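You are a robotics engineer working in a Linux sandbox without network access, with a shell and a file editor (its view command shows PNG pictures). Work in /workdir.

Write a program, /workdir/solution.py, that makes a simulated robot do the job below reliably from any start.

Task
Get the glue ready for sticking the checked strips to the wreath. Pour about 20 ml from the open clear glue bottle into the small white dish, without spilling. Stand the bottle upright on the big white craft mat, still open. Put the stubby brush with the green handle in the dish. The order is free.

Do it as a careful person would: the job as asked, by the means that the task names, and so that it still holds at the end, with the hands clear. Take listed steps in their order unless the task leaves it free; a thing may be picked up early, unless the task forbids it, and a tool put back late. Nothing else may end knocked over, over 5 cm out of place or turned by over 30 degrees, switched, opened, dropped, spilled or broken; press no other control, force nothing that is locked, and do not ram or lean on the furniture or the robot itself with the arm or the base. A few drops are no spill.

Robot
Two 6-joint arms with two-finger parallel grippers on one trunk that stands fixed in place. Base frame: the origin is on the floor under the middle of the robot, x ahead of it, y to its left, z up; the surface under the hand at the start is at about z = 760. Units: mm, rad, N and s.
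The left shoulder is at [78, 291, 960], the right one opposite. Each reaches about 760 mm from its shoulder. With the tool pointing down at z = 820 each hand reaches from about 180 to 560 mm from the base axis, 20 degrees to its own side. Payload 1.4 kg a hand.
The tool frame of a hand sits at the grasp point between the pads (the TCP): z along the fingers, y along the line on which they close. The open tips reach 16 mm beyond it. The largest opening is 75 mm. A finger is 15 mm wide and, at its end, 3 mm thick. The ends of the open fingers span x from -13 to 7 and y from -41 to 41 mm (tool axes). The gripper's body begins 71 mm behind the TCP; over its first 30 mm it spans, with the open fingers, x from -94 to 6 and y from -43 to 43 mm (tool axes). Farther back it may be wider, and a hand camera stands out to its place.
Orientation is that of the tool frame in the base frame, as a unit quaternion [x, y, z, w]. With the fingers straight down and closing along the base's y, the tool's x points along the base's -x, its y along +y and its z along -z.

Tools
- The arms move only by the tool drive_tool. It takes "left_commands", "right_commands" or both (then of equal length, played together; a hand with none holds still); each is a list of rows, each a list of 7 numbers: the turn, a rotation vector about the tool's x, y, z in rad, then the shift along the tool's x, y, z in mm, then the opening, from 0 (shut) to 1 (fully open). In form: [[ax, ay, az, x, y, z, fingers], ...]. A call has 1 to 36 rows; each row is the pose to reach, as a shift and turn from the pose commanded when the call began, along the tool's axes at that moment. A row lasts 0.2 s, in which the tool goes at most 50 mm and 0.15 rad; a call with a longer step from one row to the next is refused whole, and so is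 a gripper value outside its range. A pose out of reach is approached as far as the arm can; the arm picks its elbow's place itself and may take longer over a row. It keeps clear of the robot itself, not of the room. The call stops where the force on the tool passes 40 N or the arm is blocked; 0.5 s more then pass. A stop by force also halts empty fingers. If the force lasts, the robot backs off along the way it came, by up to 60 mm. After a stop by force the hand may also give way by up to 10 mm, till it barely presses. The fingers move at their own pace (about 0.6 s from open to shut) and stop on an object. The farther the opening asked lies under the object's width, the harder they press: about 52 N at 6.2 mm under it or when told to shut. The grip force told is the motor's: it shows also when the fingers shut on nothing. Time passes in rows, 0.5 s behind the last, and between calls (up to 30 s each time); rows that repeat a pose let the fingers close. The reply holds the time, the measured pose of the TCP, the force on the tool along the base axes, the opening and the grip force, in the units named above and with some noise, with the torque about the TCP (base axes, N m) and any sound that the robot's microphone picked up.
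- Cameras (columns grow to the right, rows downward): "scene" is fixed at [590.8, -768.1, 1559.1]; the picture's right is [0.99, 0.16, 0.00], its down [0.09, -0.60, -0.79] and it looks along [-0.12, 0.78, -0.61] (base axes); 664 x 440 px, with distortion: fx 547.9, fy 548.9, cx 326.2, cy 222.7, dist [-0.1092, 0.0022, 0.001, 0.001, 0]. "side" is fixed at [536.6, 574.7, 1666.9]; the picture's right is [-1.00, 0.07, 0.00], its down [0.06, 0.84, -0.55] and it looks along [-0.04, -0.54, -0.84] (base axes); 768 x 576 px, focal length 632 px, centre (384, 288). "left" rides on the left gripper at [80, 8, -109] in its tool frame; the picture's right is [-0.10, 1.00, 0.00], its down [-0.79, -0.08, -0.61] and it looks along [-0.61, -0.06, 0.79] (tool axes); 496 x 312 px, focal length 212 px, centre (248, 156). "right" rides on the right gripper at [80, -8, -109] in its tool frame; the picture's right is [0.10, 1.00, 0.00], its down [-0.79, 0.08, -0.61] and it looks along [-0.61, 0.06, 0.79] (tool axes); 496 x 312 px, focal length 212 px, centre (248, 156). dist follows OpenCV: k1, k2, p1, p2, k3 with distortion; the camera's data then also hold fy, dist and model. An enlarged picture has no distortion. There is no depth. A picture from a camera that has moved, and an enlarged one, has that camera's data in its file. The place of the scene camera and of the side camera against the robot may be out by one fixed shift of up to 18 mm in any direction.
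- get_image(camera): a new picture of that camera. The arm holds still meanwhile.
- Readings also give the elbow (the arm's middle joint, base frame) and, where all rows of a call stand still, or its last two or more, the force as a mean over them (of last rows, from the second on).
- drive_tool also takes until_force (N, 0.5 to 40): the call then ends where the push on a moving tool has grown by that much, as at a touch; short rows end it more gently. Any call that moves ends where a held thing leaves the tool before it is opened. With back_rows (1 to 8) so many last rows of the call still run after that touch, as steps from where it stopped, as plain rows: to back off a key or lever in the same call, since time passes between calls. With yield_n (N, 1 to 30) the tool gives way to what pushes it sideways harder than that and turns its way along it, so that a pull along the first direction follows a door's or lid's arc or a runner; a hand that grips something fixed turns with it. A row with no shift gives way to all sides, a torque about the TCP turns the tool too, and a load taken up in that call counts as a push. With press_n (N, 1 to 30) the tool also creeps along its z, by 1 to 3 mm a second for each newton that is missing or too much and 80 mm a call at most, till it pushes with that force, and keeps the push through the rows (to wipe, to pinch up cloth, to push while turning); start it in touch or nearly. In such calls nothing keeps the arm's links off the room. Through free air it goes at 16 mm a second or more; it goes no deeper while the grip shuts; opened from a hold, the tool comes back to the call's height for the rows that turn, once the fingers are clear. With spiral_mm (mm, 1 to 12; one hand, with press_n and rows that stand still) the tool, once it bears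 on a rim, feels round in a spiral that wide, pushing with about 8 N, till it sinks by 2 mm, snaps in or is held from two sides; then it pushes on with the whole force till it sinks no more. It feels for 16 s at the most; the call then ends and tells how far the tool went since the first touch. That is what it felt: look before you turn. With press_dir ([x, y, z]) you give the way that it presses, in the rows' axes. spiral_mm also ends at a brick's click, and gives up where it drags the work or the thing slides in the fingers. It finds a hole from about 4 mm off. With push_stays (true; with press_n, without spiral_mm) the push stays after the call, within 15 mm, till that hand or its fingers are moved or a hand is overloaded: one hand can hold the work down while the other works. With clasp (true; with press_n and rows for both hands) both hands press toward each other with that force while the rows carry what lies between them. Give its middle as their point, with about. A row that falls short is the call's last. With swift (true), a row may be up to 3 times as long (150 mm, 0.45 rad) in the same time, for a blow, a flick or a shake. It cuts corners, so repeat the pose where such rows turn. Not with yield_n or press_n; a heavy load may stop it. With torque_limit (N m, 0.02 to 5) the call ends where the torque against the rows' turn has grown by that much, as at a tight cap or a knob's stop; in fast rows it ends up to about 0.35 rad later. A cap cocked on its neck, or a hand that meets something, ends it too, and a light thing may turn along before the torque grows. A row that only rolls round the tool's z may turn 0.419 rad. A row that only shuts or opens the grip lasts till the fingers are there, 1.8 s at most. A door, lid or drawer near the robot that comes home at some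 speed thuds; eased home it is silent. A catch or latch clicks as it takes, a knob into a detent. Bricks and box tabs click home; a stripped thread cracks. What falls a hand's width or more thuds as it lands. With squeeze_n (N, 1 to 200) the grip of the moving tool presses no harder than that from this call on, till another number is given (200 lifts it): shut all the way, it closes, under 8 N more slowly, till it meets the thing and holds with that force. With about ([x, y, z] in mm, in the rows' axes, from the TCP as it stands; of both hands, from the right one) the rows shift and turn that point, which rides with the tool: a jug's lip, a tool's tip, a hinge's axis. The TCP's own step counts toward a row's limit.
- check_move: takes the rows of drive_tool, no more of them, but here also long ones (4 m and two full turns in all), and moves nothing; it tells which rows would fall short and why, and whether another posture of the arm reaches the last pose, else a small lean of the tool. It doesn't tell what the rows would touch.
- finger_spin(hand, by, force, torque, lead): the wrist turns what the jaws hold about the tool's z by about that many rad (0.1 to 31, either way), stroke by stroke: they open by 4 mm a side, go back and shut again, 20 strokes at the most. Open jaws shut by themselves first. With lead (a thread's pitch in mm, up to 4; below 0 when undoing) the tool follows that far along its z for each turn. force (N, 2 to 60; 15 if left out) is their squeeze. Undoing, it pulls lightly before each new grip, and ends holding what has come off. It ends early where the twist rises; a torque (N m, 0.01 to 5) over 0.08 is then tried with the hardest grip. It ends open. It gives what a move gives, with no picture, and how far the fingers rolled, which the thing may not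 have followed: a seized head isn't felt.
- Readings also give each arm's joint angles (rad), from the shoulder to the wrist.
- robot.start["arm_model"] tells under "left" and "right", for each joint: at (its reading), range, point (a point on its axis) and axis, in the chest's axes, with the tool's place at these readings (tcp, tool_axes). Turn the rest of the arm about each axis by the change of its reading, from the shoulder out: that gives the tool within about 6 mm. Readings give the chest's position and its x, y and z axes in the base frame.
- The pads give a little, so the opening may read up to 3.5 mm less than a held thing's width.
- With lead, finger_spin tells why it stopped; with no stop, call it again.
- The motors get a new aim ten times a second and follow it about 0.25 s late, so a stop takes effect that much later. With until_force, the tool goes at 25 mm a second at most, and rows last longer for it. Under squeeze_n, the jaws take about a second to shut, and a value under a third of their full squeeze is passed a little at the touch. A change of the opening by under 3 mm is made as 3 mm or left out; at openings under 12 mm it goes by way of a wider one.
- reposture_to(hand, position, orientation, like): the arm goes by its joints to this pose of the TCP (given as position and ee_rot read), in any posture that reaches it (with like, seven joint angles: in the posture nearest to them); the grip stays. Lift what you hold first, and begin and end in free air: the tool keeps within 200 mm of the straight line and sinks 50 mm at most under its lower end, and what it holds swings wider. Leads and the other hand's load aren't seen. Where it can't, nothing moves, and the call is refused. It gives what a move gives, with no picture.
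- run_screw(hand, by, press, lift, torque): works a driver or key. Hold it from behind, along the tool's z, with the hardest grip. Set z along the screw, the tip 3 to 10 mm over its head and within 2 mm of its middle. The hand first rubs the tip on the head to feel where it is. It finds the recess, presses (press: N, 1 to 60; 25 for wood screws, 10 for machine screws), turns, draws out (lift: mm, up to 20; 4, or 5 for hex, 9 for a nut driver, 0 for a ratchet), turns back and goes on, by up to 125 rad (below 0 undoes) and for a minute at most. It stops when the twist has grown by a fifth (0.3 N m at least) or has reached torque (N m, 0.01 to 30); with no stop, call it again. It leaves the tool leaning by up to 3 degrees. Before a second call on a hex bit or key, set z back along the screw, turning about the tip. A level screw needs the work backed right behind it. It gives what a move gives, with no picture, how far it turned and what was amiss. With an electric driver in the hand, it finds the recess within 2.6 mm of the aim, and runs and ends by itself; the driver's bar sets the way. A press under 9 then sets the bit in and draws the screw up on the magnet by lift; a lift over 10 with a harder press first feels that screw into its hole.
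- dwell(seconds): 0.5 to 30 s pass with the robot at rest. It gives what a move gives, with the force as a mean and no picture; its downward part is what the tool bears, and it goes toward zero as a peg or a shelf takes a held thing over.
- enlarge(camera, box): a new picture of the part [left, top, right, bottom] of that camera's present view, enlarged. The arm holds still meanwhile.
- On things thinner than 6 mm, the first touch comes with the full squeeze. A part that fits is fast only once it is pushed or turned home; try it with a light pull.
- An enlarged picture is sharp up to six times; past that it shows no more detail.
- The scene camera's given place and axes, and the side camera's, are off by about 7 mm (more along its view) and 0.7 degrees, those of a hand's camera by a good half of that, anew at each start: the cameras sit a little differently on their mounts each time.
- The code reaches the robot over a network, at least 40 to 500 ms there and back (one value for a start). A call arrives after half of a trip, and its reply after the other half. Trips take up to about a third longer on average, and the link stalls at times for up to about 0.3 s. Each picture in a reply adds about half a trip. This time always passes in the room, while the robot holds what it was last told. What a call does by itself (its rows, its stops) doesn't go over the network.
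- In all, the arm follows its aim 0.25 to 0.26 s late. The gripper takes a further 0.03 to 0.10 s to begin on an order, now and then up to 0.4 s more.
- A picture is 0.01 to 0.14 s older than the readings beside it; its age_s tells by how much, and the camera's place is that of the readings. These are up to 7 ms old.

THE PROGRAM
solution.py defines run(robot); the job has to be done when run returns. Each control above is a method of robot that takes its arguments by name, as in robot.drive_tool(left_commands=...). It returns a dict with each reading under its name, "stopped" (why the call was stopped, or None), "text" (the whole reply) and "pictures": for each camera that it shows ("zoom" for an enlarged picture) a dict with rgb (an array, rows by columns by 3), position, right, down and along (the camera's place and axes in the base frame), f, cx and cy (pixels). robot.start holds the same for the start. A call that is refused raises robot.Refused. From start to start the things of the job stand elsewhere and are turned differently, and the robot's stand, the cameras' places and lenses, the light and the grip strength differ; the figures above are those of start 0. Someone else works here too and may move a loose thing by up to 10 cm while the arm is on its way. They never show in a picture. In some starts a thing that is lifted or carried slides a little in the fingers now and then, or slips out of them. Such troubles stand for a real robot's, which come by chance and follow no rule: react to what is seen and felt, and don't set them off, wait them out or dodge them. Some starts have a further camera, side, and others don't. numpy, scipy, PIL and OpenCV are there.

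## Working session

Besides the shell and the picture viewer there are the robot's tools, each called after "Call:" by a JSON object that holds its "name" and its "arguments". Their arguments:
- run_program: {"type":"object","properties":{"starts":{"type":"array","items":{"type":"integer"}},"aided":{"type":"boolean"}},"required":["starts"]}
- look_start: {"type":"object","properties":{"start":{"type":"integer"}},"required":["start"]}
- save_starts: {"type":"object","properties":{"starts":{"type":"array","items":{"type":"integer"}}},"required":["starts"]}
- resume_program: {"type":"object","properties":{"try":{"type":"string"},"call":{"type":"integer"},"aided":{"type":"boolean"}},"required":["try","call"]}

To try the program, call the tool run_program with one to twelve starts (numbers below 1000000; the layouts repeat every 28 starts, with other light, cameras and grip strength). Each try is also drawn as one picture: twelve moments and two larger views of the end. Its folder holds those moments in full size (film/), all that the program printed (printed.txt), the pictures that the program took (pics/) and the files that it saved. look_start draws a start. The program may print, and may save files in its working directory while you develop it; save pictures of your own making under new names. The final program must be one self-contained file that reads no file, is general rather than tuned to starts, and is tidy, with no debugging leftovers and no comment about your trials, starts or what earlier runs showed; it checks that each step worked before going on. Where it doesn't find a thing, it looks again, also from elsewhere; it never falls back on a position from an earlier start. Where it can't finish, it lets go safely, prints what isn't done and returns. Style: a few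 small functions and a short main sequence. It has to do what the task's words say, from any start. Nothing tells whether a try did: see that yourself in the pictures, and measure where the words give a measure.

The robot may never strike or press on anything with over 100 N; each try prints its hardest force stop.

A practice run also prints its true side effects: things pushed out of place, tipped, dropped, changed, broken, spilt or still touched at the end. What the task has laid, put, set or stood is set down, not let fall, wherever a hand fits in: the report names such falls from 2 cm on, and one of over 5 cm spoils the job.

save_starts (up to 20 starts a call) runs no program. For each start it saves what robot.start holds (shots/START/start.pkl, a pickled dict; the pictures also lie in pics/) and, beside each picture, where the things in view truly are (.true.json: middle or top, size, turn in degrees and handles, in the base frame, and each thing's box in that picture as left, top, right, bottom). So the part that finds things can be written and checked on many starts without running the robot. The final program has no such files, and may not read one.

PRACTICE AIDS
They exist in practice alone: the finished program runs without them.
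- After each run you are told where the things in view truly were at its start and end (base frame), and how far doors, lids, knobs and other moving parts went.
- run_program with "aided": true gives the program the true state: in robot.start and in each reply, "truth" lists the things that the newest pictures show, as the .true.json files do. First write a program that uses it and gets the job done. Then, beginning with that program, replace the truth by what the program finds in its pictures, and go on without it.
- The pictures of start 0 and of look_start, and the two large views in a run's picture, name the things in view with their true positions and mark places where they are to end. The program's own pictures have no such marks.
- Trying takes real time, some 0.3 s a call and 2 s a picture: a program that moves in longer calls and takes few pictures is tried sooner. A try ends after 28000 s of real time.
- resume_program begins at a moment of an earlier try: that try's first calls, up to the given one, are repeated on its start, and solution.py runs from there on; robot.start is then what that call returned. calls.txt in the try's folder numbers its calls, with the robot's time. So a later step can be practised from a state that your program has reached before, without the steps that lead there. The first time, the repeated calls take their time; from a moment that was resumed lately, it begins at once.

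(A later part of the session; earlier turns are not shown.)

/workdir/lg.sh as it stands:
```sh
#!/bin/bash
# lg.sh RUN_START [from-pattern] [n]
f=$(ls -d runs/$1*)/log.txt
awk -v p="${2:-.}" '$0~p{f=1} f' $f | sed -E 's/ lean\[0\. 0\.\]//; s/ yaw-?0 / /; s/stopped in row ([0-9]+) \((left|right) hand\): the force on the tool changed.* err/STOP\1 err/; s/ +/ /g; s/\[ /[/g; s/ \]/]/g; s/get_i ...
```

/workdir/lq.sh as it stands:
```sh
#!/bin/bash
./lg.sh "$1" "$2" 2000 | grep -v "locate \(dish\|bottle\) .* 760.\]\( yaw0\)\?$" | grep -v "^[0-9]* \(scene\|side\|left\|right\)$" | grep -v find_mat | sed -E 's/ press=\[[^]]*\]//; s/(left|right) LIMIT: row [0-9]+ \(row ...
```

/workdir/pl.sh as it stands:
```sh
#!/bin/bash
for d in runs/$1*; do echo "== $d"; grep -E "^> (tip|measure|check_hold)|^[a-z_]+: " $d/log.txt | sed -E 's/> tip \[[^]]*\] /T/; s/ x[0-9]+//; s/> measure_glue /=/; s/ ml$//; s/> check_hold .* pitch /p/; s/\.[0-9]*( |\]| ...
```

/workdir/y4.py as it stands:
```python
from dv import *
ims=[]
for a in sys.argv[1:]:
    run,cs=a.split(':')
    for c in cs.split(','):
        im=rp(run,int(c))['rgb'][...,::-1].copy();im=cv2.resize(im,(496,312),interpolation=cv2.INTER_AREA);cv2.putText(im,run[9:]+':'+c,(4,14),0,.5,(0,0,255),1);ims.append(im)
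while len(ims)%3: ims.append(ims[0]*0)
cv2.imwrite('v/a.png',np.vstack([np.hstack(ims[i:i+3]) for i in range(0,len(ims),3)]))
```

Call:
{"name": "run_program", "arguments": {"starts": [28,30,33,35,36,37,39,44,45,48,51,53], "aided": true}}

```text
start 28: the program ran to its end; ended at 285 s after 107 calls; force stops 0; side effects: none; picture: runs/024_start28/film.png
truly, at the start (base frame, mm): tacky glue bottle middle [399.0, -186.0, 818.0], turned 26.0 degrees; glue dish middle [399.0, 126.0, 775.0], turned 29.0 degrees; craft mat middle [783.0, 52.0, 761.0], turned -90.0 degrees; stubby brush middle [381.0, -19.0, 767.0], turned -60.0 degrees; glue bottle cap middle [350.0, -280.0, 779.0], turned -90.0 degrees; spring clamp middle [493.0, 205.0, 765.0], turned -75.0 degrees; fifth clamp jaw middle [505.0, 212.0, 765.0], turned to -0.0 degrees (shut 0.0, open 34.0); spring clamp middle [513.0, 270.0, 765.0], turned -24.0 degrees; fourth clamp jaw middle [515.0, 283.0, 765.0], turned to -0.0 degrees (shut 0.0, open 34.0); spring clamp middle [506.0, 323.0, 765.0], turned 22.0 degrees; third clamp jaw middle [498.0, 334.0, 765.0], turned to -0.0 degrees (shut 0.0, open 34.0); spring clamp middle [512.0, 379.0, 765.0], turned -12.0 degrees; second clamp jaw middle [512.0, 393.0, 765.0], turned to -0.0 degrees (shut 0.0, open 34.0); spring clamp middle [510.0, 428.0, 765.0], turned 10.0 degrees; glue stick middle [573.0, -348.0, 774.0], slid to 0.0 (shut 0.0, open 60.0); first clamp jaw middle [504.0, 441.0, 765.0], turned to -0.0 degrees (shut 0.0, open 34.0)
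truly, at the end (base frame, mm): tacky glue bottle middle [649.0, -159.0, 820.0], turned 18.0 degrees; glue dish middle [399.0, 126.0, 775.0], turned 29.0 degrees; craft mat middle [783.0, 52.0, 761.0], turned -90.0 degrees; stubby brush middle [400.0, 117.0, 785.0], turned 94.0 degrees
truly, parts that move: fifth clamp jaw turns from 0 (shut) to 34 (open) degrees: -0 at the start, -0 to -0 on the way, -0 at the end; fourth clamp jaw turns from 0 (shut) to 34 (open) degrees: -0 at the start, -0 to -0 on the way, -0 at the end; third clamp jaw turns from 0 (shut) to 34 (open) degrees: -0 at the start, -0 to -0 on the way, -0 at the end; second clamp jaw turns from 0 (shut) to 34 (open) degrees: -0 at the start, -0 to -0 on the way, -0 at the end; glue stick slides from 0 (shut) to 60 (open) mm: 0 at the start, 0 to 0 on the way, 0 at the end; first clamp jaw turns from 0 (shut) to 34 (open) degrees: -0 at the start, -0 to -0 on the way, -0 at the end; glue gun switch slides from 0 (shut) to 6 (open) mm: -0 at the start, -0 to -0 on the way, -0 at the end; glue gun trigger turns from 0 (shut) to 17 (open) degrees: -0 at the start, -0 to -0 on the way, -0 at the end
The dish holds about 22.2 ml of glue.

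start 30: the program ran to its end; ended at 360 s after 115 calls; force stops 0; side effects: none; picture: runs/024_start30/film.png
truly, at the start (base frame, mm): tacky glue bottle middle [369.0, -86.0, 818.0], turned -125.0 degrees; glue dish middle [350.0, 129.0, 775.0], turned -106.0 degrees; craft mat middle [733.0, 52.0, 761.0], turned -90.0 degrees; stubby brush middle [333.0, -159.0, 767.0], turned 160.0 degrees; glue bottle cap middle [300.0, -280.0, 779.0], turned -90.0 degrees; spring clamp middle [443.0, 205.0, 765.0], turned -75.0 degrees; fifth clamp jaw middle [455.0, 212.0, 765.0], turned to -0.0 degrees (shut 0.0, open 34.0); spring clamp middle [463.0, 270.0, 765.0], turned -24.0 degrees; glue stick middle [523.0, -348.0, 774.0], slid to 0.0 (shut 0.0, open 60.0); fourth clamp jaw middle [465.0, 283.0, 765.0], turned to -0.0 degrees (shut 0.0, open 34.0); spring clamp middle [456.0, 323.0, 765.0], turned 22.0 degrees; third clamp jaw middle [448.0, 334.0, 765.0], turned to -0.0 degrees (shut 0.0, open 34.0); spring clamp middle [462.0, 379.0, 765.0], turned -12.0 degrees; second clamp jaw middle [462.0, 393.0, 765.0], turned to -0.0 degrees (shut 0.0, open 34.0); glue gun middle [636.0, -382.0, 774.0], turned 6.0 degrees
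truly, at the end (base frame, mm): tacky glue bottle middle [604.0, 265.0, 820.0], turned 56.0 degrees; glue dish middle [351.0, 111.0, 775.0], turned -110.0 degrees; craft mat middle [734.0, 53.0, 761.0], turned -90.0 degrees; stubby brush middle [350.0, 120.0, 785.0], turned -85.0 degrees; glue bottle cap middle [300.0, -280.0, 779.0], turned -90.0 degrees
truly, parts that move: fifth clamp jaw turns from 0 (shut) to 34 (open) degrees: -0 at the start, -0 to -0 on the way, -0 at the end; glue stick slides from 0 (shut) to 60 (open) mm: 0 at the start, 0 to 0 on the way, 0 at the end; fourth clamp jaw turns from 0 (shut) to 34 (open) degrees: -0 at the start, -0 to -0 on the way, -0 at the end; third clamp jaw turns from 0 (shut) to 34 (open) degrees: -0 at the start, -0 to -0 on the way, -0 at the end; second clamp jaw turns from 0 (shut) to 34 (open) degrees: -0 at the start, -0 to -0 on the way, -0 at the end; first clamp jaw turns from 0 (shut) to 34 (open) degrees: -0 at the start, -0 to -0 on the way, -0 at the end; glue gun switch slides from 0 (shut) to 6 (open) mm: -0 at the start, -0 to -0 on the way, -0 at the end
put_brush: the brush is not where it was seen
The dish holds about 21.6 ml of glue.

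start 33: the program ran to its end; ended at 553 s after 201 calls; force stops 0; side effects: none; picture: runs/024_start33/film.png
truly, at the start (base frame, mm): tacky glue bottle middle [371.0, -169.0, 818.0], turned -139.0 degrees; glue dish middle [288.0, 101.0, 775.0], turned 3.0 degrees; craft mat middle [733.0, 102.0, 761.0], turned -90.0 degrees; stubby brush middle [276.0, -29.0, 767.0], turned -77.0 degrees; glue bottle cap middle [300.0, -230.0, 779.0], turned -90.0 degrees; spring clamp middle [443.0, 255.0, 765.0], turned -75.0 degrees; fifth clamp jaw middle [455.0, 262.0, 765.0], turned to -0.0 degrees (shut 0.0, open 34.0); spring clamp middle [463.0, 320.0, 765.0], turned -24.0 degrees; fourth clamp jaw middle [465.0, 333.0, 765.0], turned to -0.0 degrees (shut 0.0, open 34.0); spring clamp middle [456.0, 373.0, 765.0], turned 22.0 degrees; glue stick middle [523.0, -298.0, 774.0], slid to 0.0 (shut 0.0, open 60.0); third clamp jaw middle [448.0, 384.0, 765.0], turned to -0.0 degrees (shut 0.0, open 34.0); spring clamp middle [462.0, 429.0, 765.0], turned -12.0 degrees; second clamp jaw middle [462.0, 443.0, 765.0], turned to -0.0 degrees (shut 0.0, open 34.0); glue gun middle [636.0, -332.0, 774.0], turned 6.0 degrees; glue gun switch middle [574.0, -377.0, 789.0], slid to -0.0 (shut 0.0, open 6.0)
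truly, at the end (base frame, mm): tacky glue bottle middle [606.0, 308.0, 820.0], turned -28.0 degrees; glue dish middle [288.0, 101.0, 775.0], turned 3.0 degrees; craft mat middle [734.0, 102.0, 761.0], turned -90.0 degrees; stubby brush middle [280.0, 94.0, 785.0], turned 23.0 degrees
truly, parts that move: fifth clamp jaw turns from 0 (shut) to 34 (open) degrees: -0 at the start, -0 to -0 on the way, -0 at the end; fourth clamp jaw turns from 0 (shut) to 34 (open) degrees: -0 at the start, -0 to -0 on the way, -0 at the end; glue stick slides from 0 (shut) to 60 (open) mm: 0 at the start, 0 to 0 on the way, 0 at the end; third clamp jaw turns from 0 (shut) to 34 (open) degrees: -0 at the start, -0 to -0 on the way, -0 at the end; second clamp jaw turns from 0 (shut) to 34 (open) degrees: -0 at the start, -0 to -0 on the way, -0 at the end; glue gun switch slides from 0 (shut) to 6 (open) mm: -0 at the start, -0 to -0 on the way, -0 at the end; glue gun trigger turns from 0 (shut) to 17 (open) degrees: -0 at the start, -0 to -0 on the way, -0 at the end; first clamp jaw turns from 0 (shut) to 34 (open) degrees: -0 at the start, -0 to -0 on the way, -0 at the end
stand_bottle: no place for the bottle is within reach
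put_brush: the brush is not where it was seen
put_brush: the brush left the fingers
The dish holds about 18.5 ml of glue.

start 35: the program ran to its end; ended at 405 s after 153 calls; force stops 0; side effects: none; picture: runs/024_start35/film.png
truly, at the start (base frame, mm): tacky glue bottle middle [296.0, -213.0, 818.0], turned 110.0 degrees; glue dish middle [325.0, 53.0, 775.0], turned -171.0 degrees; craft mat middle [733.0, 2.0, 761.0], turned -90.0 degrees; stubby brush middle [269.0, -89.0, 767.0], turned -72.0 degrees; glue bottle cap middle [300.0, -330.0, 779.0], turned -90.0 degrees; spring clamp middle [443.0, 155.0, 765.0], turned -75.0 degrees; fifth clamp jaw middle [455.0, 162.0, 765.0], turned to -0.0 degrees (shut 0.0, open 34.0); spring clamp middle [463.0, 220.0, 765.0], turned -24.0 degrees; fourth clamp jaw middle [465.0, 233.0, 765.0], turned to -0.0 degrees (shut 0.0, open 34.0); spring clamp middle [456.0, 273.0, 765.0], turned 22.0 degrees; third clamp jaw middle [448.0, 284.0, 765.0], turned to -0.0 degrees (shut 0.0, open 34.0); spring clamp middle [462.0, 329.0, 765.0], turned -12.0 degrees; second clamp jaw middle [461.0, 343.0, 765.0], turned to -0.0 degrees (shut 0.0, open 34.0); glue stick middle [523.0, -398.0, 774.0], slid to 0.0 (shut 0.0, open 60.0); spring clamp middle [460.0, 378.0, 765.0], turned 10.0 degrees; first clamp jaw middle [454.0, 391.0, 765.0], turned to -0.0 degrees (shut 0.0, open 34.0)
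truly, at the end (base frame, mm): tacky glue bottle middle [603.0, -224.0, 820.0], turned 127.0 degrees; glue dish middle [325.0, 53.0, 775.0], turned -171.0 degrees; craft mat middle [733.0, 2.0, 761.0], turned -90.0 degrees; stubby brush middle [318.0, 48.0, 785.0], turned 35.0 degrees; glue bottle cap middle [300.0, -330.0, 779.0], turned -90.0 degrees
truly, parts that move: fifth clamp jaw turns from 0 (shut) to 34 (open) degrees: -0 at the start, -0 to -0 on the way, -0 at the end; fourth clamp jaw turns from 0 (shut) to 34 (open) degrees: -0 at the start, -0 to -0 on the way, -0 at the end; third clamp jaw turns from 0 (shut) to 34 (open) degrees: -0 at the start, -0 to -0 on the way, -0 at the end; second clamp jaw turns from 0 (shut) to 34 (open) degrees: -0 at the start, -0 to -0 on the way, -0 at the end; glue stick slides from 0 (shut) to 60 (open) mm: 0 at the start, 0 to 0 on the way, 0 at the end; first clamp jaw turns from 0 (shut) to 34 (open) degrees: -0 at the start, -0 to -0 on the way, -0 at the end; glue gun switch slides from 0 (shut) to 6 (open) mm: -0 at the start, -0 to -0 on the way, -0 at the end; glue gun trigger turns from 0 (shut) to 17 (open) degrees: -0 at the start, -0 to -0 on the way, -0 at the end
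pour_glue: only 4 ml came out
The dish holds about 21.0 ml of glue.

start 36: the program ran to its end; ended at 256 s after 93 calls; force stops 0; side effects: none; picture: runs/024_start36/film.png
truly, at the start (base frame, mm): tacky glue bottle middle [323.0, -273.0, 818.0], turned 47.0 degrees; glue dish middle [417.0, 22.0, 775.0], turned 93.0 degrees; craft mat middle [683.0, 2.0, 761.0], turned -90.0 degrees; stubby brush middle [365.0, -130.0, 767.0], turned 141.0 degrees; glue bottle cap middle [250.0, -330.0, 779.0], turned -90.0 degrees; spring clamp middle [393.0, 155.0, 765.0], turned -75.0 degrees; fifth clamp jaw middle [405.0, 162.0, 765.0], turned to -0.0 degrees (shut 0.0, open 34.0); spring clamp middle [413.0, 220.0, 765.0], turned -24.0 degrees; fourth clamp jaw middle [415.0, 233.0, 765.0], turned to -0.0 degrees (shut 0.0, open 34.0); spring clamp middle [406.0, 273.0, 765.0], turned 22.0 degrees; third clamp jaw middle [398.0, 284.0, 765.0], turned to -0.0 degrees (shut 0.0, open 34.0); glue stick middle [473.0, -398.0, 774.0], slid to 0.0 (shut 0.0, open 60.0); spring clamp middle [412.0, 329.0, 765.0], turned -12.0 degrees; second clamp jaw middle [411.0, 343.0, 765.0], turned to -0.0 degrees (shut 0.0, open 34.0); spring clamp middle [410.0, 378.0, 765.0], turned 10.0 degrees; glue gun middle [587.0, -432.0, 774.0], turned 6.0 degrees
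truly, at the end (base frame, mm): tacky glue bottle middle [566.0, -189.0, 820.0], turned 45.0 degrees; glue dish middle [417.0, 22.0, 775.0], turned 93.0 degrees; craft mat middle [683.0, 2.0, 761.0], turned -90.0 degrees; stubby brush middle [423.0, 28.0, 785.0], turned -137.0 degrees; glue bottle cap middle [250.0, -330.0, 779.0], turned -90.0 degrees
truly, parts that move: fifth clamp jaw turns from 0 (shut) to 34 (open) degrees: -0 at the start, -0 to -0 on the way, -0 at the end; fourth clamp jaw turns from 0 (shut) to 34 (open) degrees: -0 at the start, -0 to -0 on the way, -0 at the end; third clamp jaw turns from 0 (shut) to 34 (open) degrees: -0 at the start, -0 to -0 on the way, -0 at the end; glue stick slides from 0 (shut) to 60 (open) mm: 0 at the start, 0 to 0 on the way, 0 at the end; second clamp jaw turns from 0 (shut) to 34 (open) degrees: -0 at the start, -0 to -0 on the way, -0 at the end; glue gun switch slides from 0 (shut) to 6 (open) mm: -0 at the start, -0 to -0 on the way, -0 at the end; glue gun trigger turns from 0 (shut) to 17 (open) degrees: -0 at the start, -0 to -0 on the way, -0 at the end
The dish holds about 19.1 ml of glue.

start 37: the program ran to its end; ended at 477 s after 148 calls; force stops 0; side effects: none; picture: runs/024_start37/film.png
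truly, at the start (base frame, mm): tacky glue bottle middle [429.0, 190.0, 818.0], turned 32.0 degrees; glue dish middle [211.0, 163.0, 775.0], turned 33.0 degrees; craft mat middle [446.0, 520.0, 761.0], turned -45.0 degrees; stubby brush middle [338.0, 49.0, 767.0], turned -70.0 degrees; glue bottle cap middle [375.0, -21.0, 779.0], turned -45.0 degrees; near fabric edge middle [363.0, 564.0, 771.0], its own corners [[344.0, 560.0, 764.0], [445.0, 390.0, 763.0], [478.0, 414.0, 765.0], [372.0, 575.0, 772.0]], 67% lying open; thread tangle middle [500.0, 494.0, 764.0]; check fabric middle [411.0, 581.0, 774.0], its own corners [[373.0, 575.0, 772.0], [478.0, 415.0, 767.0], [521.0, 414.0, 771.0], [427.0, 590.0, 779.0]], 48% lying open; far fabric edge middle [454.0, 584.0, 773.0], its own corners [[427.0, 590.0, 780.0], [522.0, 415.0, 772.0], [547.0, 432.0, 766.0], [462.0, 593.0, 763.0]], 47% lying open; clear ruler middle [615.0, 266.0, 763.0], turned -40.0 degrees; spring clamp middle [23.0, 559.0, 765.0], turned 33.0 degrees; sponge middle [803.0, -223.0, 776.0]; second clamp jaw middle [13.0, 569.0, 765.0], turned to -0.0 degrees (shut 0.0, open 34.0); narrow fabric strip middle [612.0, 592.0, 771.0], its own corners [[480.0, 541.0, 762.0], [662.0, 501.0, 765.0], [692.0, 502.0, 762.0], [470.0, 558.0, 762.0]], 86% lying open; glue stick middle [581.0, 88.0, 774.0], slid to 0.0 (shut 0.0, open 60.0)
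truly, at the end (base frame, mm): tacky glue bottle middle [212.0, 622.0, 820.0], turned 90.0 degrees; glue dish middle [211.0, 163.0, 775.0], turned 33.0 degrees; craft mat middle [446.0, 520.0, 761.0], turned -45.0 degrees; stubby brush middle [202.0, 164.0, 785.0], turned -4.0 degrees; spring clamp middle [23.0, 559.0, 765.0], turned 33.0 degrees; second clamp jaw middle [13.0, 569.0, 765.0], turned to -0.0 degrees (shut 0.0, open 34.0); spring clamp middle [-13.0, 593.0, 765.0], turned 55.0 degrees; first clamp jaw middle [-26.0, 597.0, 765.0], turned to -0.0 degrees (shut 0.0, open 34.0); third clamp jaw middle [45.0, 518.0, 765.0], turned to -0.0 degrees (shut 0.0, open 34.0); spring clamp middle [58.0, 516.0, 765.0], turned 67.0 degrees; fourth clamp jaw middle [93.0, 494.0, 765.0], turned to -0.0 degrees (shut 0.0, open 34.0); spring clamp middle [101.0, 483.0, 765.0], turned 21.0 degrees; wire wreath ring middle [-71.0, 750.0, 767.0], turned -33.0 degrees; near fabric edge middle [363.0, 564.0, 771.0], its own corners [[344.0, 560.0, 764.0], [445.0, 390.0, 763.0], [478.0, 414.0, 765.0], [372.0, 575.0, 772.0]], 67% lying open
truly, parts that move: second clamp jaw turns from 0 (shut) to 34 (open) degrees: -0 at the start, -0 to -0 on the way, -0 at the end; glue stick slides from 0 (shut) to 60 (open) mm: 0 at the start, 0 to 0 on the way, 0 at the end; first clamp jaw turns from 0 (shut) to 34 (open) degrees: -0 at the start, -0 to -0 on the way, -0 at the end; third clamp jaw turns from 0 (shut) to 34 (open) degrees: -0 at the start, -0 to -0 on the way, -0 at the end; fourth clamp jaw turns from 0 (shut) to 34 (open) degrees: -0 at the start, -0 to -0 on the way, -0 at the end; glue gun trigger turns from 0 (shut) to 17 (open) degrees: -0 at the start, -0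 to -0 on the way, -0 at the end; glue gun switch slides from 0 (shut) to 6 (open) mm: -0 at the start, -0 to -0 on the way, -0 at the end; fifth clamp jaw turns from 0 (shut) to 34 (open) degrees: -0 at the start, -0 to -0 on the way, -0 at the end
put_brush: the brush is not where it was seen
The dish holds about 21.0 ml of glue.

start 39: the program ran to its end; ended at 263 s after 99 calls; force stops 0; side effects: none; picture: runs/024_start39/film.png
truly, at the start (base frame, mm): tacky glue bottle middle [400.0, -322.0, 818.0], turned 171.0 degrees; glue dish middle [422.0, 25.0, 775.0], turned -35.0 degrees; craft mat middle [733.0, 2.0, 761.0], turned -90.0 degrees; stubby brush middle [293.0, -137.0, 767.0], turned 62.0 degrees; glue bottle cap middle [300.0, -330.0, 779.0], turned -90.0 degrees; spring clamp middle [443.0, 155.0, 765.0], turned -75.0 degrees; fifth clamp jaw middle [455.0, 162.0, 765.0], turned to -0.0 degrees (shut 0.0, open 34.0); spring clamp middle [463.0, 220.0, 765.0], turned -24.0 degrees; fourth clamp jaw middle [465.0, 233.0, 765.0], turned to -0.0 degrees (shut 0.0, open 34.0); spring clamp middle [456.0, 273.0, 765.0], turned 22.0 degrees; third clamp jaw middle [448.0, 284.0, 765.0], turned to -0.0 degrees (shut 0.0, open 34.0); glue stick middle [523.0, -398.0, 774.0], slid to 0.0 (shut 0.0, open 60.0); spring clamp middle [462.0, 329.0, 765.0], turned -12.0 degrees; second clamp jaw middle [462.0, 343.0, 765.0], turned to -0.0 degrees (shut 0.0, open 34.0); sponge middle [460.0, -775.0, 776.0]; spring clamp middle [460.0, 378.0, 765.0], turned 10.0 degrees
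truly, at the end (base frame, mm): tacky glue bottle middle [600.0, -212.0, 820.0], turned -174.0 degrees; glue dish middle [422.0, 25.0, 775.0], turned -35.0 degrees; craft mat middle [733.0, 2.0, 761.0], turned -90.0 degrees; stubby brush middle [418.0, 33.0, 785.0], turned -60.0 degrees; glue bottle cap middle [300.0, -330.0, 779.0], turned -90.0 degrees
truly, parts that move: fifth clamp jaw turns from 0 (shut) to 34 (open) degrees: -0 at the start, -0 to -0 on the way, -0 at the end; fourth clamp jaw turns from 0 (shut) to 34 (open) degrees: -0 at the start, -0 to -0 on the way, -0 at the end; third clamp jaw turns from 0 (shut) to 34 (open) degrees: -0 at the start, -0 to -0 on the way, -0 at the end; glue stick slides from 0 (shut) to 60 (open) mm: 0 at the start, 0 to 0 on the way, 0 at the end; second clamp jaw turns from 0 (shut) to 34 (open) degrees: -0 at the start, -0 to -0 on the way, -0 at the end; glue gun trigger turns from 0 (shut) to 17 (open) degrees: -0 at the start, -0 to -0 on the way, -0 at the end; first clamp jaw turns from 0 (shut) to 34 (open) degrees: -0 at the start, -0 to -0 on the way, -0 at the end
The dish holds about 21.6 ml of glue.

start 44: the program ran to its end; ended at 273 s after 91 calls; force stops 0; side effects: none; picture: runs/024_start44/film.png
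truly, at the start (base frame, mm): tacky glue bottle middle [323.0, -224.0, 818.0], turned -58.0 degrees; glue dish middle [465.0, 8.0, 775.0], turned 121.0 degrees; craft mat middle [733.0, 52.0, 761.0], turned -90.0 degrees; stubby brush middle [313.0, -52.0, 767.0], turned 161.0 degrees; glue bottle cap middle [300.0, -280.0, 779.0], turned -90.0 degrees; spring clamp middle [443.0, 205.0, 765.0], turned -75.0 degrees; fifth clamp jaw middle [455.0, 212.0, 765.0], turned to -0.0 degrees (shut 0.0, open 34.0); glue stick middle [523.0, -348.0, 774.0], slid to 0.0 (shut 0.0, open 60.0); spring clamp middle [463.0, 270.0, 765.0], turned -24.0 degrees; fourth clamp jaw middle [465.0, 283.0, 765.0], turned to -0.0 degrees (shut 0.0, open 34.0); spring clamp middle [456.0, 323.0, 765.0], turned 22.0 degrees; third clamp jaw middle [448.0, 334.0, 765.0], turned to -0.0 degrees (shut 0.0, open 34.0); glue gun middle [636.0, -382.0, 774.0], turned 6.0 degrees; glue gun switch middle [574.0, -427.0, 789.0], slid to -0.0 (shut 0.0, open 6.0); spring clamp middle [462.0, 379.0, 765.0], turned -12.0 degrees; glue gun trigger middle [616.0, -377.0, 774.0], turned to -0.0 degrees (shut 0.0, open 17.0)
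truly, at the end (base frame, mm): tacky glue bottle middle [595.0, -151.0, 820.0], turned -43.0 degrees; glue dish middle [465.0, 8.0, 775.0], turned 121.0 degrees; craft mat middle [733.0, 52.0, 761.0], turned -90.0 degrees; stubby brush middle [471.0, 15.0, 785.0], turned -132.0 degrees; glue bottle cap middle [300.0, -280.0, 779.0], turned -90.0 degrees
truly, parts that move: fifth clamp jaw turns from 0 (shut) to 34 (open) degrees: -0 at the start, -0 to -0 on the way, -0 at the end; glue stick slides from 0 (shut) to 60 (open) mm: 0 at the start, 0 to 0 on the way, 0 at the end; fourth clamp jaw turns from 0 (shut) to 34 (open) degrees: -0 at the start, -0 to -0 on the way, -0 at the end; third clamp jaw turns from 0 (shut) to 34 (open) degrees: -0 at the start, -0 to -0 on the way, -0 at the end; glue gun switch slides from 0 (shut) to 6 (open) mm: -0 at the start, -0 to -0 on the way, -0 at the end; glue gun trigger turns from 0 (shut) to 17 (open) degrees: -0 at the start, -0 to -0 on the way, -0 at the end
The dish holds about 20.3 ml of glue.

start 45: the program ran to its end; ended at 254 s after 93 calls; force stops 0; side effects: none; picture: runs/024_start45/film.png
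truly, at the start (base frame, mm): tacky glue bottle middle [391.0, -60.0, 818.0], turned 8.0 degrees; glue dish middle [297.0, 69.0, 775.0], turned -70.0 degrees; craft mat middle [733.0, 102.0, 761.0], turned -90.0 degrees; stubby brush middle [282.0, -141.0, 767.0], turned 177.0 degrees; glue bottle cap middle [300.0, -230.0, 779.0], turned -90.0 degrees; glue stick middle [523.0, -298.0, 774.0], slid to 0.0 (shut 0.0, open 60.0); spring clamp middle [443.0, 255.0, 765.0], turned -75.0 degrees; fifth clamp jaw middle [455.0, 262.0, 765.0], turned to -0.0 degrees (shut 0.0, open 34.0); spring clamp middle [463.0, 320.0, 765.0], turned -24.0 degrees; fourth clamp jaw middle [465.0, 333.0, 765.0], turned to -0.0 degrees (shut 0.0, open 34.0); glue gun middle [637.0, -332.0, 774.0], turned 6.0 degrees; glue gun switch middle [574.0, -377.0, 789.0], slid to -0.0 (shut 0.0, open 6.0); glue gun trigger middle [616.0, -327.0, 774.0], turned to -0.0 degrees (shut 0.0, open 17.0); spring clamp middle [456.0, 373.0, 765.0], turned 22.0 degrees; third clamp jaw middle [448.0, 384.0, 765.0], turned to -0.0 degrees (shut 0.0, open 34.0); clear ruler middle [673.0, -197.0, 763.0], turned -85.0 degrees
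truly, at the end (base frame, mm): tacky glue bottle middle [608.0, 249.0, 820.0], turned -174.0 degrees; glue dish middle [297.0, 69.0, 775.0], turned -70.0 degrees; craft mat middle [733.0, 103.0, 761.0], turned -90.0 degrees; stubby brush middle [300.0, 80.0, 786.0], turned -89.0 degrees; glue bottle cap middle [300.0, -230.0, 779.0], turned -90.0 degrees
truly, parts that move: glue stick slides from 0 (shut) to 60 (open) mm: 0 at the start, 0 to 0 on the way, 0 at the end; fifth clamp jaw turns from 0 (shut) to 34 (open) degrees: -0 at the start, -0 to -0 on the way, -0 at the end; fourth clamp jaw turns from 0 (shut) to 34 (open) degrees: -0 at the start, -0 to -0 on the way, -0 at the end; glue gun switch slides from 0 (shut) to 6 (open) mm: -0 at the start, -0 to -0 on the way, -0 at the end; glue gun trigger turns from 0 (shut) to 17 (open) degrees: -0 at the start, -0 to -0 on the way, -0 at the end; third clamp jaw turns from 0 (shut) to 34 (open) degrees: -0 at the start, -0 to -0 on the way, -0 at the end; second clamp jaw turns from 0 (shut) to 34 (open) degrees: -0 at the start, -0 to -0 on the way, -0 at the end; first clamp jaw turns from 0 (shut) to 34 (open) degrees: -0 at the start, -0 to -0 on the way, -0 at the end
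The dish holds about 19.7 ml of glue.

start 48: the program ran to its end; ended at 284 s after 106 calls; force stops 0; side effects: spilled 20 ml or g; something was spilt; picture: runs/024_start48/film.png
truly, at the start (base frame, mm): tacky glue bottle middle [386.0, -240.0, 818.0], turned 61.0 degrees; glue dish middle [378.0, -46.0, 775.0], turned -22.0 degrees; craft mat middle [733.0, 52.0, 761.0], turned -90.0 degrees; stubby brush middle [384.0, -164.0, 767.0], turned -6.0 degrees; glue bottle cap middle [300.0, -280.0, 779.0], turned -90.0 degrees; spring clamp middle [443.0, 205.0, 765.0], turned -75.0 degrees; fifth clamp jaw middle [455.0, 212.0, 765.0], turned to -0.0 degrees (shut 0.0, open 34.0); spring clamp middle [463.0, 270.0, 765.0], turned -24.0 degrees; fourth clamp jaw middle [465.0, 283.0, 765.0], turned to -0.0 degrees (shut 0.0, open 34.0); glue stick middle [523.0, -348.0, 774.0], slid to 0.0 (shut 0.0, open 60.0); spring clamp middle [456.0, 323.0, 765.0], turned 22.0 degrees; third clamp jaw middle [448.0, 334.0, 765.0], turned to -0.0 degrees (shut 0.0, open 34.0)
truly, at the end (base frame, mm): tacky glue bottle middle [581.0, -152.0, 820.0], turned 91.0 degrees; glue dish middle [385.0, -22.0, 775.0], turned -23.0 degrees; craft mat middle [733.0, 52.0, 761.0], turned -90.0 degrees; stubby brush middle [380.0, -30.0, 785.0], turned 55.0 degrees; glue bottle cap middle [300.0, -280.0, 779.0], turned -90.0 degrees
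truly, parts that move: fifth clamp jaw turns from 0 (shut) to 34 (open) degrees: -0 at the start, -0 to -0 on the way, -0 at the end; fourth clamp jaw turns from 0 (shut) to 34 (open) degrees: -0 at the start, -0 to -0 on the way, -0 at the end; glue stick slides from 0 (shut) to 60 (open) mm: 0 at the start, 0 to 0 on the way, 0 at the end; third clamp jaw turns from 0 (shut) to 34 (open) degrees: -0 at the start, -0 to -0 on the way, -0 at the end; glue gun switch slides from 0 (shut) to 6 (open) mm: -0 at the start, -0 to -0 on the way, -0 at the end; glue gun trigger turns from 0 (shut) to 17 (open) degrees: -0 at the start, -0 to -0 on the way, -0 at the end; first clamp jaw turns from 0 (shut) to 34 (open) degrees: -0 at the start, -0 to -0 on the way, -0 at the end; second clamp jaw turns from 0 (shut) to 34 (open) degrees: -0 at the start, -0 to -0 on the way, -0 at the end
put_brush: the brush is not where it was seen
The dish holds about 22.9 ml of glue.

start 51: the program ran to its end; ended at 260 s after 101 calls; force stops 0; side effects: none; picture: runs/024_start51/film.png
truly, at the start (base frame, mm): tacky glue bottle middle [395.0, -262.0, 818.0], turned 22.0 degrees; glue dish middle [422.0, 32.0, 775.0], turned -97.0 degrees; craft mat middle [733.0, 2.0, 761.0], turned -90.0 degrees; stubby brush middle [280.0, 35.0, 767.0], turned 94.0 degrees; glue bottle cap middle [300.0, -330.0, 779.0], turned -90.0 degrees; spring clamp middle [443.0, 155.0, 765.0], turned -75.0 degrees; fifth clamp jaw middle [455.0, 162.0, 765.0], turned to -0.0 degrees (shut 0.0, open 34.0); spring clamp middle [463.0, 220.0, 765.0], turned -24.0 degrees; fourth clamp jaw middle [465.0, 233.0, 765.0], turned to -0.0 degrees (shut 0.0, open 34.0); spring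 clamp middle [456.0, 273.0, 765.0], turned 22.0 degrees; third clamp jaw middle [448.0, 284.0, 765.0], turned to -0.0 degrees (shut 0.0, open 34.0); glue stick middle [523.0, -398.0, 774.0], slid to 0.0 (shut 0.0, open 60.0); glue gun switch middle [574.0, -477.0, 789.0], slid to -0.0 (shut 0.0, open 6.0); spring clamp middle [462.0, 329.0, 765.0], turned -12.0 degrees; second clamp jaw middle [461.0, 343.0, 765.0], turned to -0.0 degrees (shut 0.0, open 34.0); sponge middle [460.0, -775.0, 776.0]
truly, at the end (base frame, mm): tacky glue bottle middle [600.0, -187.0, 820.0], turned 24.0 degrees; glue dish middle [421.0, 28.0, 775.0], turned -100.0 degrees; craft mat middle [734.0, 2.0, 761.0], turned -90.0 degrees; stubby brush middle [417.0, 36.0, 785.0], turned -65.0 degrees; glue bottle cap middle [300.0, -330.0, 779.0], turned -90.0 degrees
truly, parts that move: fifth clamp jaw turns from 0 (shut) to 34 (open) degrees: -0 at the start, -0 to -0 on the way, -0 at the end; fourth clamp jaw turns from 0 (shut) to 34 (open) degrees: -0 at the start, -0 to -0 on the way, -0 at the end; third clamp jaw turns from 0 (shut) to 34 (open) degrees: -0 at the start, -0 to -0 on the way, -0 at the end; glue stick slides from 0 (shut) to 60 (open) mm: 0 at the start, 0 to 0 on the way, 0 at the end; glue gun switch slides from 0 (shut) to 6 (open) mm: -0 at the start, -0 to -0 on the way, -0 at the end; second clamp jaw turns from 0 (shut) to 34 (open) degrees: -0 at the start, -0 to -0 on the way, -0 at the end; glue gun trigger turns from 0 (shut) to 17 (open) degrees: -0 at the start, -0 to -0 on the way, -0 at the end; first clamp jaw turns from 0 (shut) to 34 (open) degrees: -0 at the start, -0 to -0 on the way, -0 at the end
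The dish holds about 21.0 ml of glue.

start 53: the program ran to its end; ended at 226 s after 94 calls; force stops 0; side effects: none; picture: runs/024_start53/film.png
truly, at the start (base frame, mm): tacky glue bottle middle [283.0, -106.0, 818.0], turned -169.0 degrees; glue dish middle [371.0, 67.0, 775.0], turned -139.0 degrees; craft mat middle [733.0, 102.0, 761.0], turned -90.0 degrees; stubby brush middle [448.0, -34.0, 767.0], turned -25.0 degrees; glue bottle cap middle [300.0, -230.0, 779.0], turned -90.0 degrees; spring clamp middle [443.0, 255.0, 765.0], turned -75.0 degrees; fifth clamp jaw middle [455.0, 262.0, 765.0], turned to -0.0 degrees (shut 0.0, open 34.0); spring clamp middle [463.0, 320.0, 765.0], turned -24.0 degrees; fourth clamp jaw middle [465.0, 333.0, 765.0], turned to -0.0 degrees (shut 0.0, open 34.0); glue stick middle [523.0, -298.0, 774.0], slid to 0.0 (shut 0.0, open 60.0); spring clamp middle [456.0, 373.0, 765.0], turned 22.0 degrees; third clamp jaw middle [448.0, 384.0, 765.0], turned to -0.0 degrees (shut 0.0, open 34.0); spring clamp middle [462.0, 429.0, 765.0], turned -12.0 degrees; glue gun middle [636.0, -332.0, 774.0], turned 6.0 degrees; second clamp jaw middle [462.0, 443.0, 765.0], turned to -0.0 degrees (shut 0.0, open 34.0); glue gun trigger middle [616.0, -327.0, 774.0], turned to -0.0 degrees (shut 0.0, open 17.0)
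truly, at the end (base frame, mm): tacky glue bottle middle [592.0, -93.0, 820.0], turned 176.0 degrees; glue dish middle [372.0, 67.0, 775.0], turned -139.0 degrees; craft mat middle [733.0, 102.0, 761.0], turned -90.0 degrees; stubby brush middle [366.0, 61.0, 785.0], turned 46.0 degrees
truly, parts that move: fifth clamp jaw turns from 0 (shut) to 34 (open) degrees: -0 at the start, -0 to -0 on the way, -0 at the end; fourth clamp jaw turns from 0 (shut) to 34 (open) degrees: -0 at the start, -0 to -0 on the way, -0 at the end; glue stick slides from 0 (shut) to 60 (open) mm: 0 at the start, 0 to 0 on the way, 0 at the end; third clamp jaw turns from 0 (shut) to 34 (open) degrees: -0 at the start, -0 to -0 on the way, -0 at the end; second clamp jaw turns from 0 (shut) to 34 (open) degrees: -0 at the start, -0 to -0 on the way, -0 at the end; glue gun trigger turns from 0 (shut) to 17 (open) degrees: -0 at the start, -0 to -0 on the way, -0 at the end; first clamp jaw turns from 0 (shut) to 34 (open) degrees: -0 at the start, -0 to -0 on the way, -0 at the end
The dish holds about 21.0 ml of glue.
```

```bash
cd /workdir && ./pl.sh 024 500 | grep -v '^$'
```

```text
== runs/024_start28
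p44=0p43 T76=0p43 T79=0p43 T82=0p43 T85=0p43 T87=1p43 T89=2p44 T91=4p45 T91=10p44 T94=12p43 T95=17p44 T95=22p44p44 
== runs/024_start30
p52=0p54 T76=0p54 T78=0p54 T82=0p54 T85=0p55 T87=3p51 T92=10p54 T90=15p57 T87=15p56 T89=15p56 T91=17p56 T91=18p56 T91=21p57p57 put_brush: the brush is not where it was seen 
== runs/024_start33
p48=0p46 T76=0p47 T78=0p53 T77=0p54 T80=4p53 T81=9p53 T82=18p52 T83=17p56 T80=17p56 T81=17p56 T82=16p61 T79=16p61 T80=17p61 T81=18p62 T81=17p64 T80=17p65 T80=17p65 T81=17p65 T82=17p74 stand_bottle: no place for the bottle is within reachp74p45p48 put_brush: the brush is not where it was seen put_brush: the brush left the fingers 
== runs/024_start35
p59=0p67 T76=0p72 T75=0p72 T78=0p72 T81=0p72 T84=3p72 T86=3p75 T85=3p77 T85=4p81 pour_glue: only 4 ml came outp79p57=2p61 T76=2p61 T79=2p61 T82=1p61 T85=2p65 T84=1p64 T88=15p64 T89=17p64 T89=21p64p64 
== runs/024_start36
p57=0p57 T76=0p57 T78=0p57 T82=0p57 T85=0p57 T88=3p58 T87=3p58 T91=12p58 T91=15p58 T91=19p59p58 
== runs/024_start37
p58=0p56 T76=0p54 T82=0p52 T86=2p52 T88=4p58 T86=12p57 T87=17p56 T89=21p58p53 put_brush: the brush is not where it was seen 
== runs/024_start39
p58=0p58 T76=0p58 T78=0p58 T82=0p58 T85=0p58 T88=1p60 T88=3p60 T89=7p60 T91=14p60 T91=17p61 T91=21p61p61 
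== runs/024_start44
p51=0p52 T76=0p53 T78=0p52 T82=3p52 T83=7p54 T83=14p54 T83=18p58 T79=20p58p56 
== runs/024_start45
p43=0p44 T76=0p44 T79=0p44 T82=0p44 T85=8p44 T86=13p44 T87=18p44 T86=19p44p44 
== runs/024_start48
p61=0p62 T76=0p62 T79=0p61 T83=0p61 T86=3p61 T87=5p62 T88=12p61 T90=13p61 T91=22p61p61 put_brush: the brush is not where it was seen 
== runs/024_start51
p44=0p43 T76=0p43 T78=0p43 T81=0p43 T85=0p43 T88=3p43 T89=4p43 T91=13p43 T92=15p43 T93=18p43 T93=21p47p45 
== runs/024_start53
p54=0p55 T76=0p54 T79=1p56 T79=3p56 T80=9p55 T82=13p53 T85=17p53 T85=21p53p53 
```

```bash
cd /workdir && for s in 48 30; do echo == $s; grep -E "dish\[" runs/024_start$s/log.txt | sed -E 's/get_image //; s/ mat\[.*//' | cut -c1-110 | uniq -f1 | head -12; done; ./lq.sh 024_start48 "hover dish" 400 | tail -32 | cut -c1-110
```

```text
== 48
1 enlarge side bottle[386 -240 818]/61/0 dish[378 -46 775]/-22/0 brush[384 -164 767]/-6/0 cap[300 -280 779]/-9
2 enlarge scene bottle[386 -240 818]/61/0 dish[378 -46 775]/-22/0 brush[384 -164 767]/-6/0
82 left dish[376 -53 790]/-17/67
88 left dish[385 -22 775]/-23/0 brush[384 -33 867]/47/35
103 enlarge side bottle[581 -152 820]/91/0 dish[385 -22 775]/-23/0 brush[380 -30 785]/55/29
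104 enlarge scene bottle[581 -152 820]/91/0 dish[385 -22 775]/-23/0 brush[380 -30 785]/55/29
105 enlarge side bottle[581 -152 820]/91/0 dish[385 -22 775]/-23/0 brush[380 -30 785]/55/29
106 enlarge scene bottle[581 -152 820]/91/0 dish[385 -22 775]/-23/0 brush[380 -30 785]/55/29
== 30
1 enlarge side bottle[369 -86 818]/-125/0 dish[350 129 775]/-106/0 brush[333 -159 767]/160/0 cap[300 -280 779]
2 enlarge scene bottle[369 -86 818]/-125/0 dish[350 129 775]/-106/0 brush[333 -159 767]/160/0
108 right dish[351 111 775]/-110/0 brush[350 120 785]/-85/28
112 enlarge side bottle[604 265 820]/56/0 dish[351 111 775]/-110/0 brush[350 120 785]/-85/28
113 enlarge scene bottle[604 265 820]/56/0 dish[351 111 775]/-110/0 brush[350 120 785]/-85/28
114 enlarge side bottle[604 265 820]/56/0 dish[351 111 775]/-110/0 brush[350 120 785]/-85/28
115 enlarge scene bottle[604 265 820]/56/0 dish[351 111 775]/-110/0 brush[350 120 785]/-85/28
86 t254 l 5r [372 -107 846] F [-2 6 -3] w 29.6 err [2 -3 7] 0.7d
87 t258 l 15r [376 -38 888] F [4 -4 0] w 29.6 err [-1 -4 1] 0.4d
88 left dish[385 -22 775]/-23/0 brush[384 -33 867]/47/35
> locate dish 0.83 [388.2 -16.1 764.4] lean[3.3 -0.8] yaw0
> offset [11.9 39.6 4.3] view 0.50
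> hover dish left 9 ease [54.7 9.]
89 t261 l 5r [340 -2 858] F [6 -7 -1] w 29.6 err [4 4 0] 0.7d
90 left brush[349 5 837]/48/35
> locate dish 0.95 [384.5 -13.2 772.3] lean[2.3 -1.] yaw0
> offset [11.9 39.6 12.3] view 0.83
91 t263 l 5r [372 -34 867] F [-8 7 -2] w 29.6 err [-4 -2 5] 0.4d
92 t264 l 1r [375 -32 861] F [-3 2 -1] w 29.6 err [-1 0 0] 0.4d
93 t265 l 4r [378 -34 842] F [1 0 2] w 29.6 err [2 -2 3] 0.7d
94 t266 l 3r [377 -33 832] F [1 -2 2] w 29.6 err [1 0 0] 0.5d
95 t267 l 1r [378 -33 832] F [0 0 1] w 49.6 err [0 0 0] 0.6d
96 t270 l 8r [374 -29 862] F [-1 1 -2] w 49.6 err [-4 4 -15] 1.2d
97 t271 l 5r [375 -29 921] F [-4 4 -4] w 49.6 err [1 0 1] 1.1d
98 t273 l 3r [378 -5 938] F [-2 2 0] w 49.6 err [2 -3 12] 0.7d
99 left brush[380 -30 785]/55/29
> locate dish 1.01 [389.8 -15. 770.1] lean[-1. -0.4] yaw-0
> brush_is_in_dish True
100 t278 l 19r [333 484 974] F [2 0 0] w 49.6 err [-1 -1 -8] 0.5d
101 t283 l 19r [-12 515 983] F [-1 2 2] w 49.6 err [0 5 5] 0.6d
The dish holds about 22.9 ml of glue.
zoom tacky glue bottle
103 enlarge side bottle[581 -152 820]/91/0 dish[385 -22 775]/-23/0 brush[380 -30 785]/55/29 mat[733 52 761]/-9
zoom tacky glue bottle
104 enlarge scene bottle[581 -152 820]/91/0 dish[385 -22 775]/-23/0 brush[380 -30 785]/55/29 mat[733 52 761]/-
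zoom glue dish
105 enlarge side bottle[581 -152 820]/91/0 dish[385 -22 775]/-23/0 brush[380 -30 785]/55/29 mat[733 52 761]/-9
zoom glue dish
106 enlarge scene bottle[581 -152 820]/91/0 dish[385 -22 775]/-23/0 brush[380 -30 785]/55/29 mat[733 52 761]/-
```

```bash
cd /workdir && ./lq.sh 024_start48 "bottle_is_on_mat" 31 | cut -c1-110; python3 y4.py 024_start48:$(grep get_image runs/024_start48/calls.txt | awk '$1>=72 && $1<=88 {printf "%s,", $1}' | sed 's/,$//')
```

```text
> bottle_is_on_mat True inside 68
> find_brush 0.89 [363.6 -180.5 760.] yaw-1
64 t196 r 20r [365 -163 922] F [0 0 0] w 49.5 err [-3 1 3] 0.4d
> find_brush 0.93 [371.1 -170.7 766.] yaw-6
> offset [7.5 9.8 6.] view 1.00
> hover brush right 74 [0 0 85 0] ease [71.5 56. 16.7]
66 t199 r 7r [369 -168 831] F [-1 0 2] w 49.5 err [5 2 2] 0.9d
67 right brush[386 -106 767]/3/0
> find_brush 0.93 [364.8 -113.5 766.] yaw3
put_brush: the brush is not where it was seen
68 t203 r 10r [366 -168 930] F [0 -1 -2] w 49.5 err [-3 0 -10] 1.1d
69 t207 r 19r [-13 -514 984] F [0 -3 2] w 49.5 err [-1 -4 7] 0.3d
> find_brush 0.78 [367.6 -130.8 760.] yaw14
71 t218 l 24r [433 493 1001] F [-9 -2 -4] w 50.0 err [0 -2 -3] 0.8d
72 t224 l 23r [364 -133 928] F [-4 10 -2] w 50.0 err [2 -1 9] 0.9d
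> find_brush 0.95 [372.8 -105.9 766.] yaw1
> offset [5.1 24.9 6.] view 1.00
74 t227 l 7r [363 -106 915] F [-5 10 -2] w 50.0 err [-3 1 -4] 0.8d
> find_brush 0.95 [373. -105.5 766.] yaw2
> offset [5.4 25.3 6.] view 1.00
> hover brush left 123 [20 0 70 180] ease [18.6 23.8 7.3]
76 t230 l 6r [367 -110 831] F [1 -4 2] w 50.0 err [0 -4 2] 1.1d
> find_brush 0.95 [373. -105.8 766.] yaw2
> offset [5.4 25. 6.] view 1.00
78 t232 l 2r [368 -107 813] F [0 -1 3] w 50.0 err [1 0 1] 1.1d
79 t236 l 18r [371 -110 804] F [-2 1 4] w 50.0 press=3 err [3 -3 -9] 2.2d
80 t240 l 18r [370 -107 779] F [-3 3 5] w 50.0 press=3 err [-1 3 -24] 1.1d
81 t244 l 18r [370 -107 779] F [-2 3 7] w 50.0 press=3 err [0 0 0] 1.1d
82 left dish[376 -53 790]/-17/67
> find_brush 0.95 [375.6 -105.1 763.3] yaw0
> offset [8. 25.7 3.3] view 1.00
```

View /workdir/v/a.png

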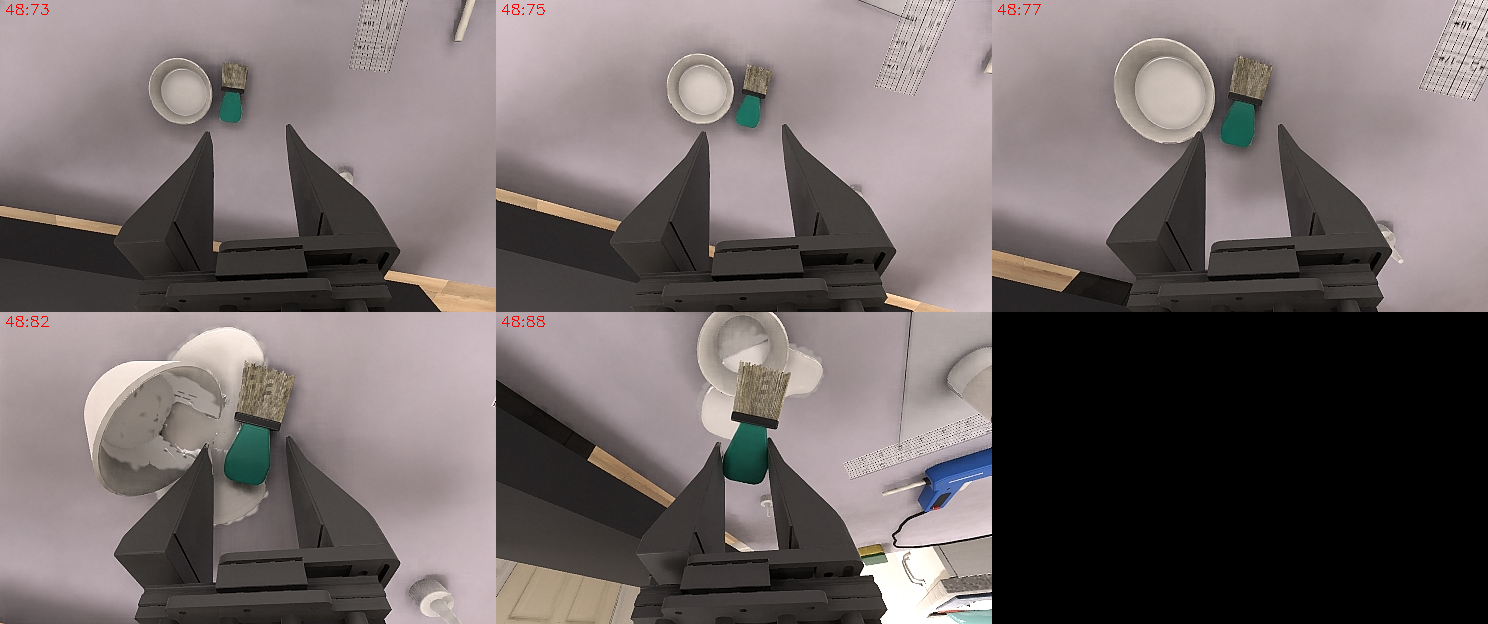

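```bash
cd /workdir && grep -h "hover brush" runs/0{14,15,17,18,21,23,24}*/log.txt | sed -E 's/> hover brush //' | awk '{n=NF; gsub(/[\[\]]/," "); m=99; for(i=1;i<=NF;i++) if($i=="ease"){for(j=i+1;j<=NF;j++) if($j+0<m) m=$j+0; c=NF-i}; printf "%s%.0f ", (c==4?"D":""), m}'; echo; grep -h "hover dish" runs/0{18,21,23,24}*/log.txt | awk '{gsub(/[\[\]]/," "); m=99; for(i=1;i<=NF;i++) if($i=="ease"){for(j=i+1;j<=NF;j++) if($j+0<m) m=$j+0; c=NF-i}; printf "%s%.0f ", (c==4?"P":"L"), m}'; echo; ./lq.sh 024_start30 "squee=12" 22 | cut -c1-110
```

```text
14 17 2 -3 -7 -5 -23 8 8 8 8 8 8 16 16 18 D20 6 D24 8 D21 D2 D18 8 18 17 D23 17 18 16 12 13 13 13 13 13 13 16 D17 17 17 17 20 9 10 16 15 16 D23 17 14 19 15 17 17 17 13 25 D25 19 18 17 19 17 16 17 18 15 17 7 17 18 
P20 L9 P14 L9 P15 L10 P19 P15 L9 P19 L9 P20 L8 P20 L9 P17 L-6 P20 L9 P20 L10 P18 L10 P16 L8 P20 L9 P16 L9 P20 L8 P18 P19 L9 P16 L9 P16 L8 P19 L9 P20 L10 P14 L9 P18 L9 P20 L9 P19 L9 
90 t310 r 12r [426 -195 774] F [-3 -1 7] w 28.8 press=3 squee=12 err [-3 -3 -1] 0.6d
91 t313 r 8r [422 -196 812] F [0 0 -2] w 28.8 err [-3 -1 -22] 1.4d
92 t314 r 3r [426 -195 834] F [0 0 -2] w 28.4 err [1 0 0] 1.4d
93 t319 r 16r [394 -31 897] F [-1 -1 -1] w 28.4 err [3 1 4] 1.1d
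94 t323 r 15r [294 102 889] F [2 0 2] w 28.4 err [2 2 9] 0.8d
95 right brush[296 74 853]/-95/45
> locate dish 1.05 [351. 140.2 773.3] lean[-1. -0.5] yaw-0
> offset [-11.5 8. 13.3] view 1.00
> hover dish right 36 ease [42.8 9.3]
96 t326 r 5r [347 144 864] F [-6 -7 -1] w 28.4 err [-3 1 -1] 0.6d
97 right brush[348 118 827]/-94/46
> locate dish 0.99 [353.7 138.6 769.4] lean[-2.5 1.5] yaw0
> offset [-9.6 7.3 9.3] view 0.75
98 t328 r 2r [355 157 858] F [-7 -9 -1] w 28.4 err [2 -1 0] 0.7d
99 t330 r 4r [354 161 842] F [1 2 2] w 28.0 err [1 3 7] 1.0d
100 t332 r 4r [353 164 830] F [-2 -3 4] w 28.0 err [0 6 2] 2.2d
101 t334 r 2r [350 158 818] F [2 3 1] w 28.0 err [-2 -1 -9] 1.5d
102 t335 r 3r [348 154 819] F [-2 0 -2] w 28.0 err [-4 -4 -8] 0.6d
103 t337 r 3r [352 158 835] F [-4 -4 0] w 28.0 err [0 0 8] 0.9d
104 t338 r 1r [353 158 836] F [-1 -2 1] w 50.0 err [1 0 0] 0.9d
105 t341 r 8r [352 155 867] F [2 2 -1] w 50.0 err [-1 -3 -14] 0.8d
106 t343 r 5r [354 157 931] F [-3 -4 -2] w 50.0 err [2 1 11] 0.7d
```

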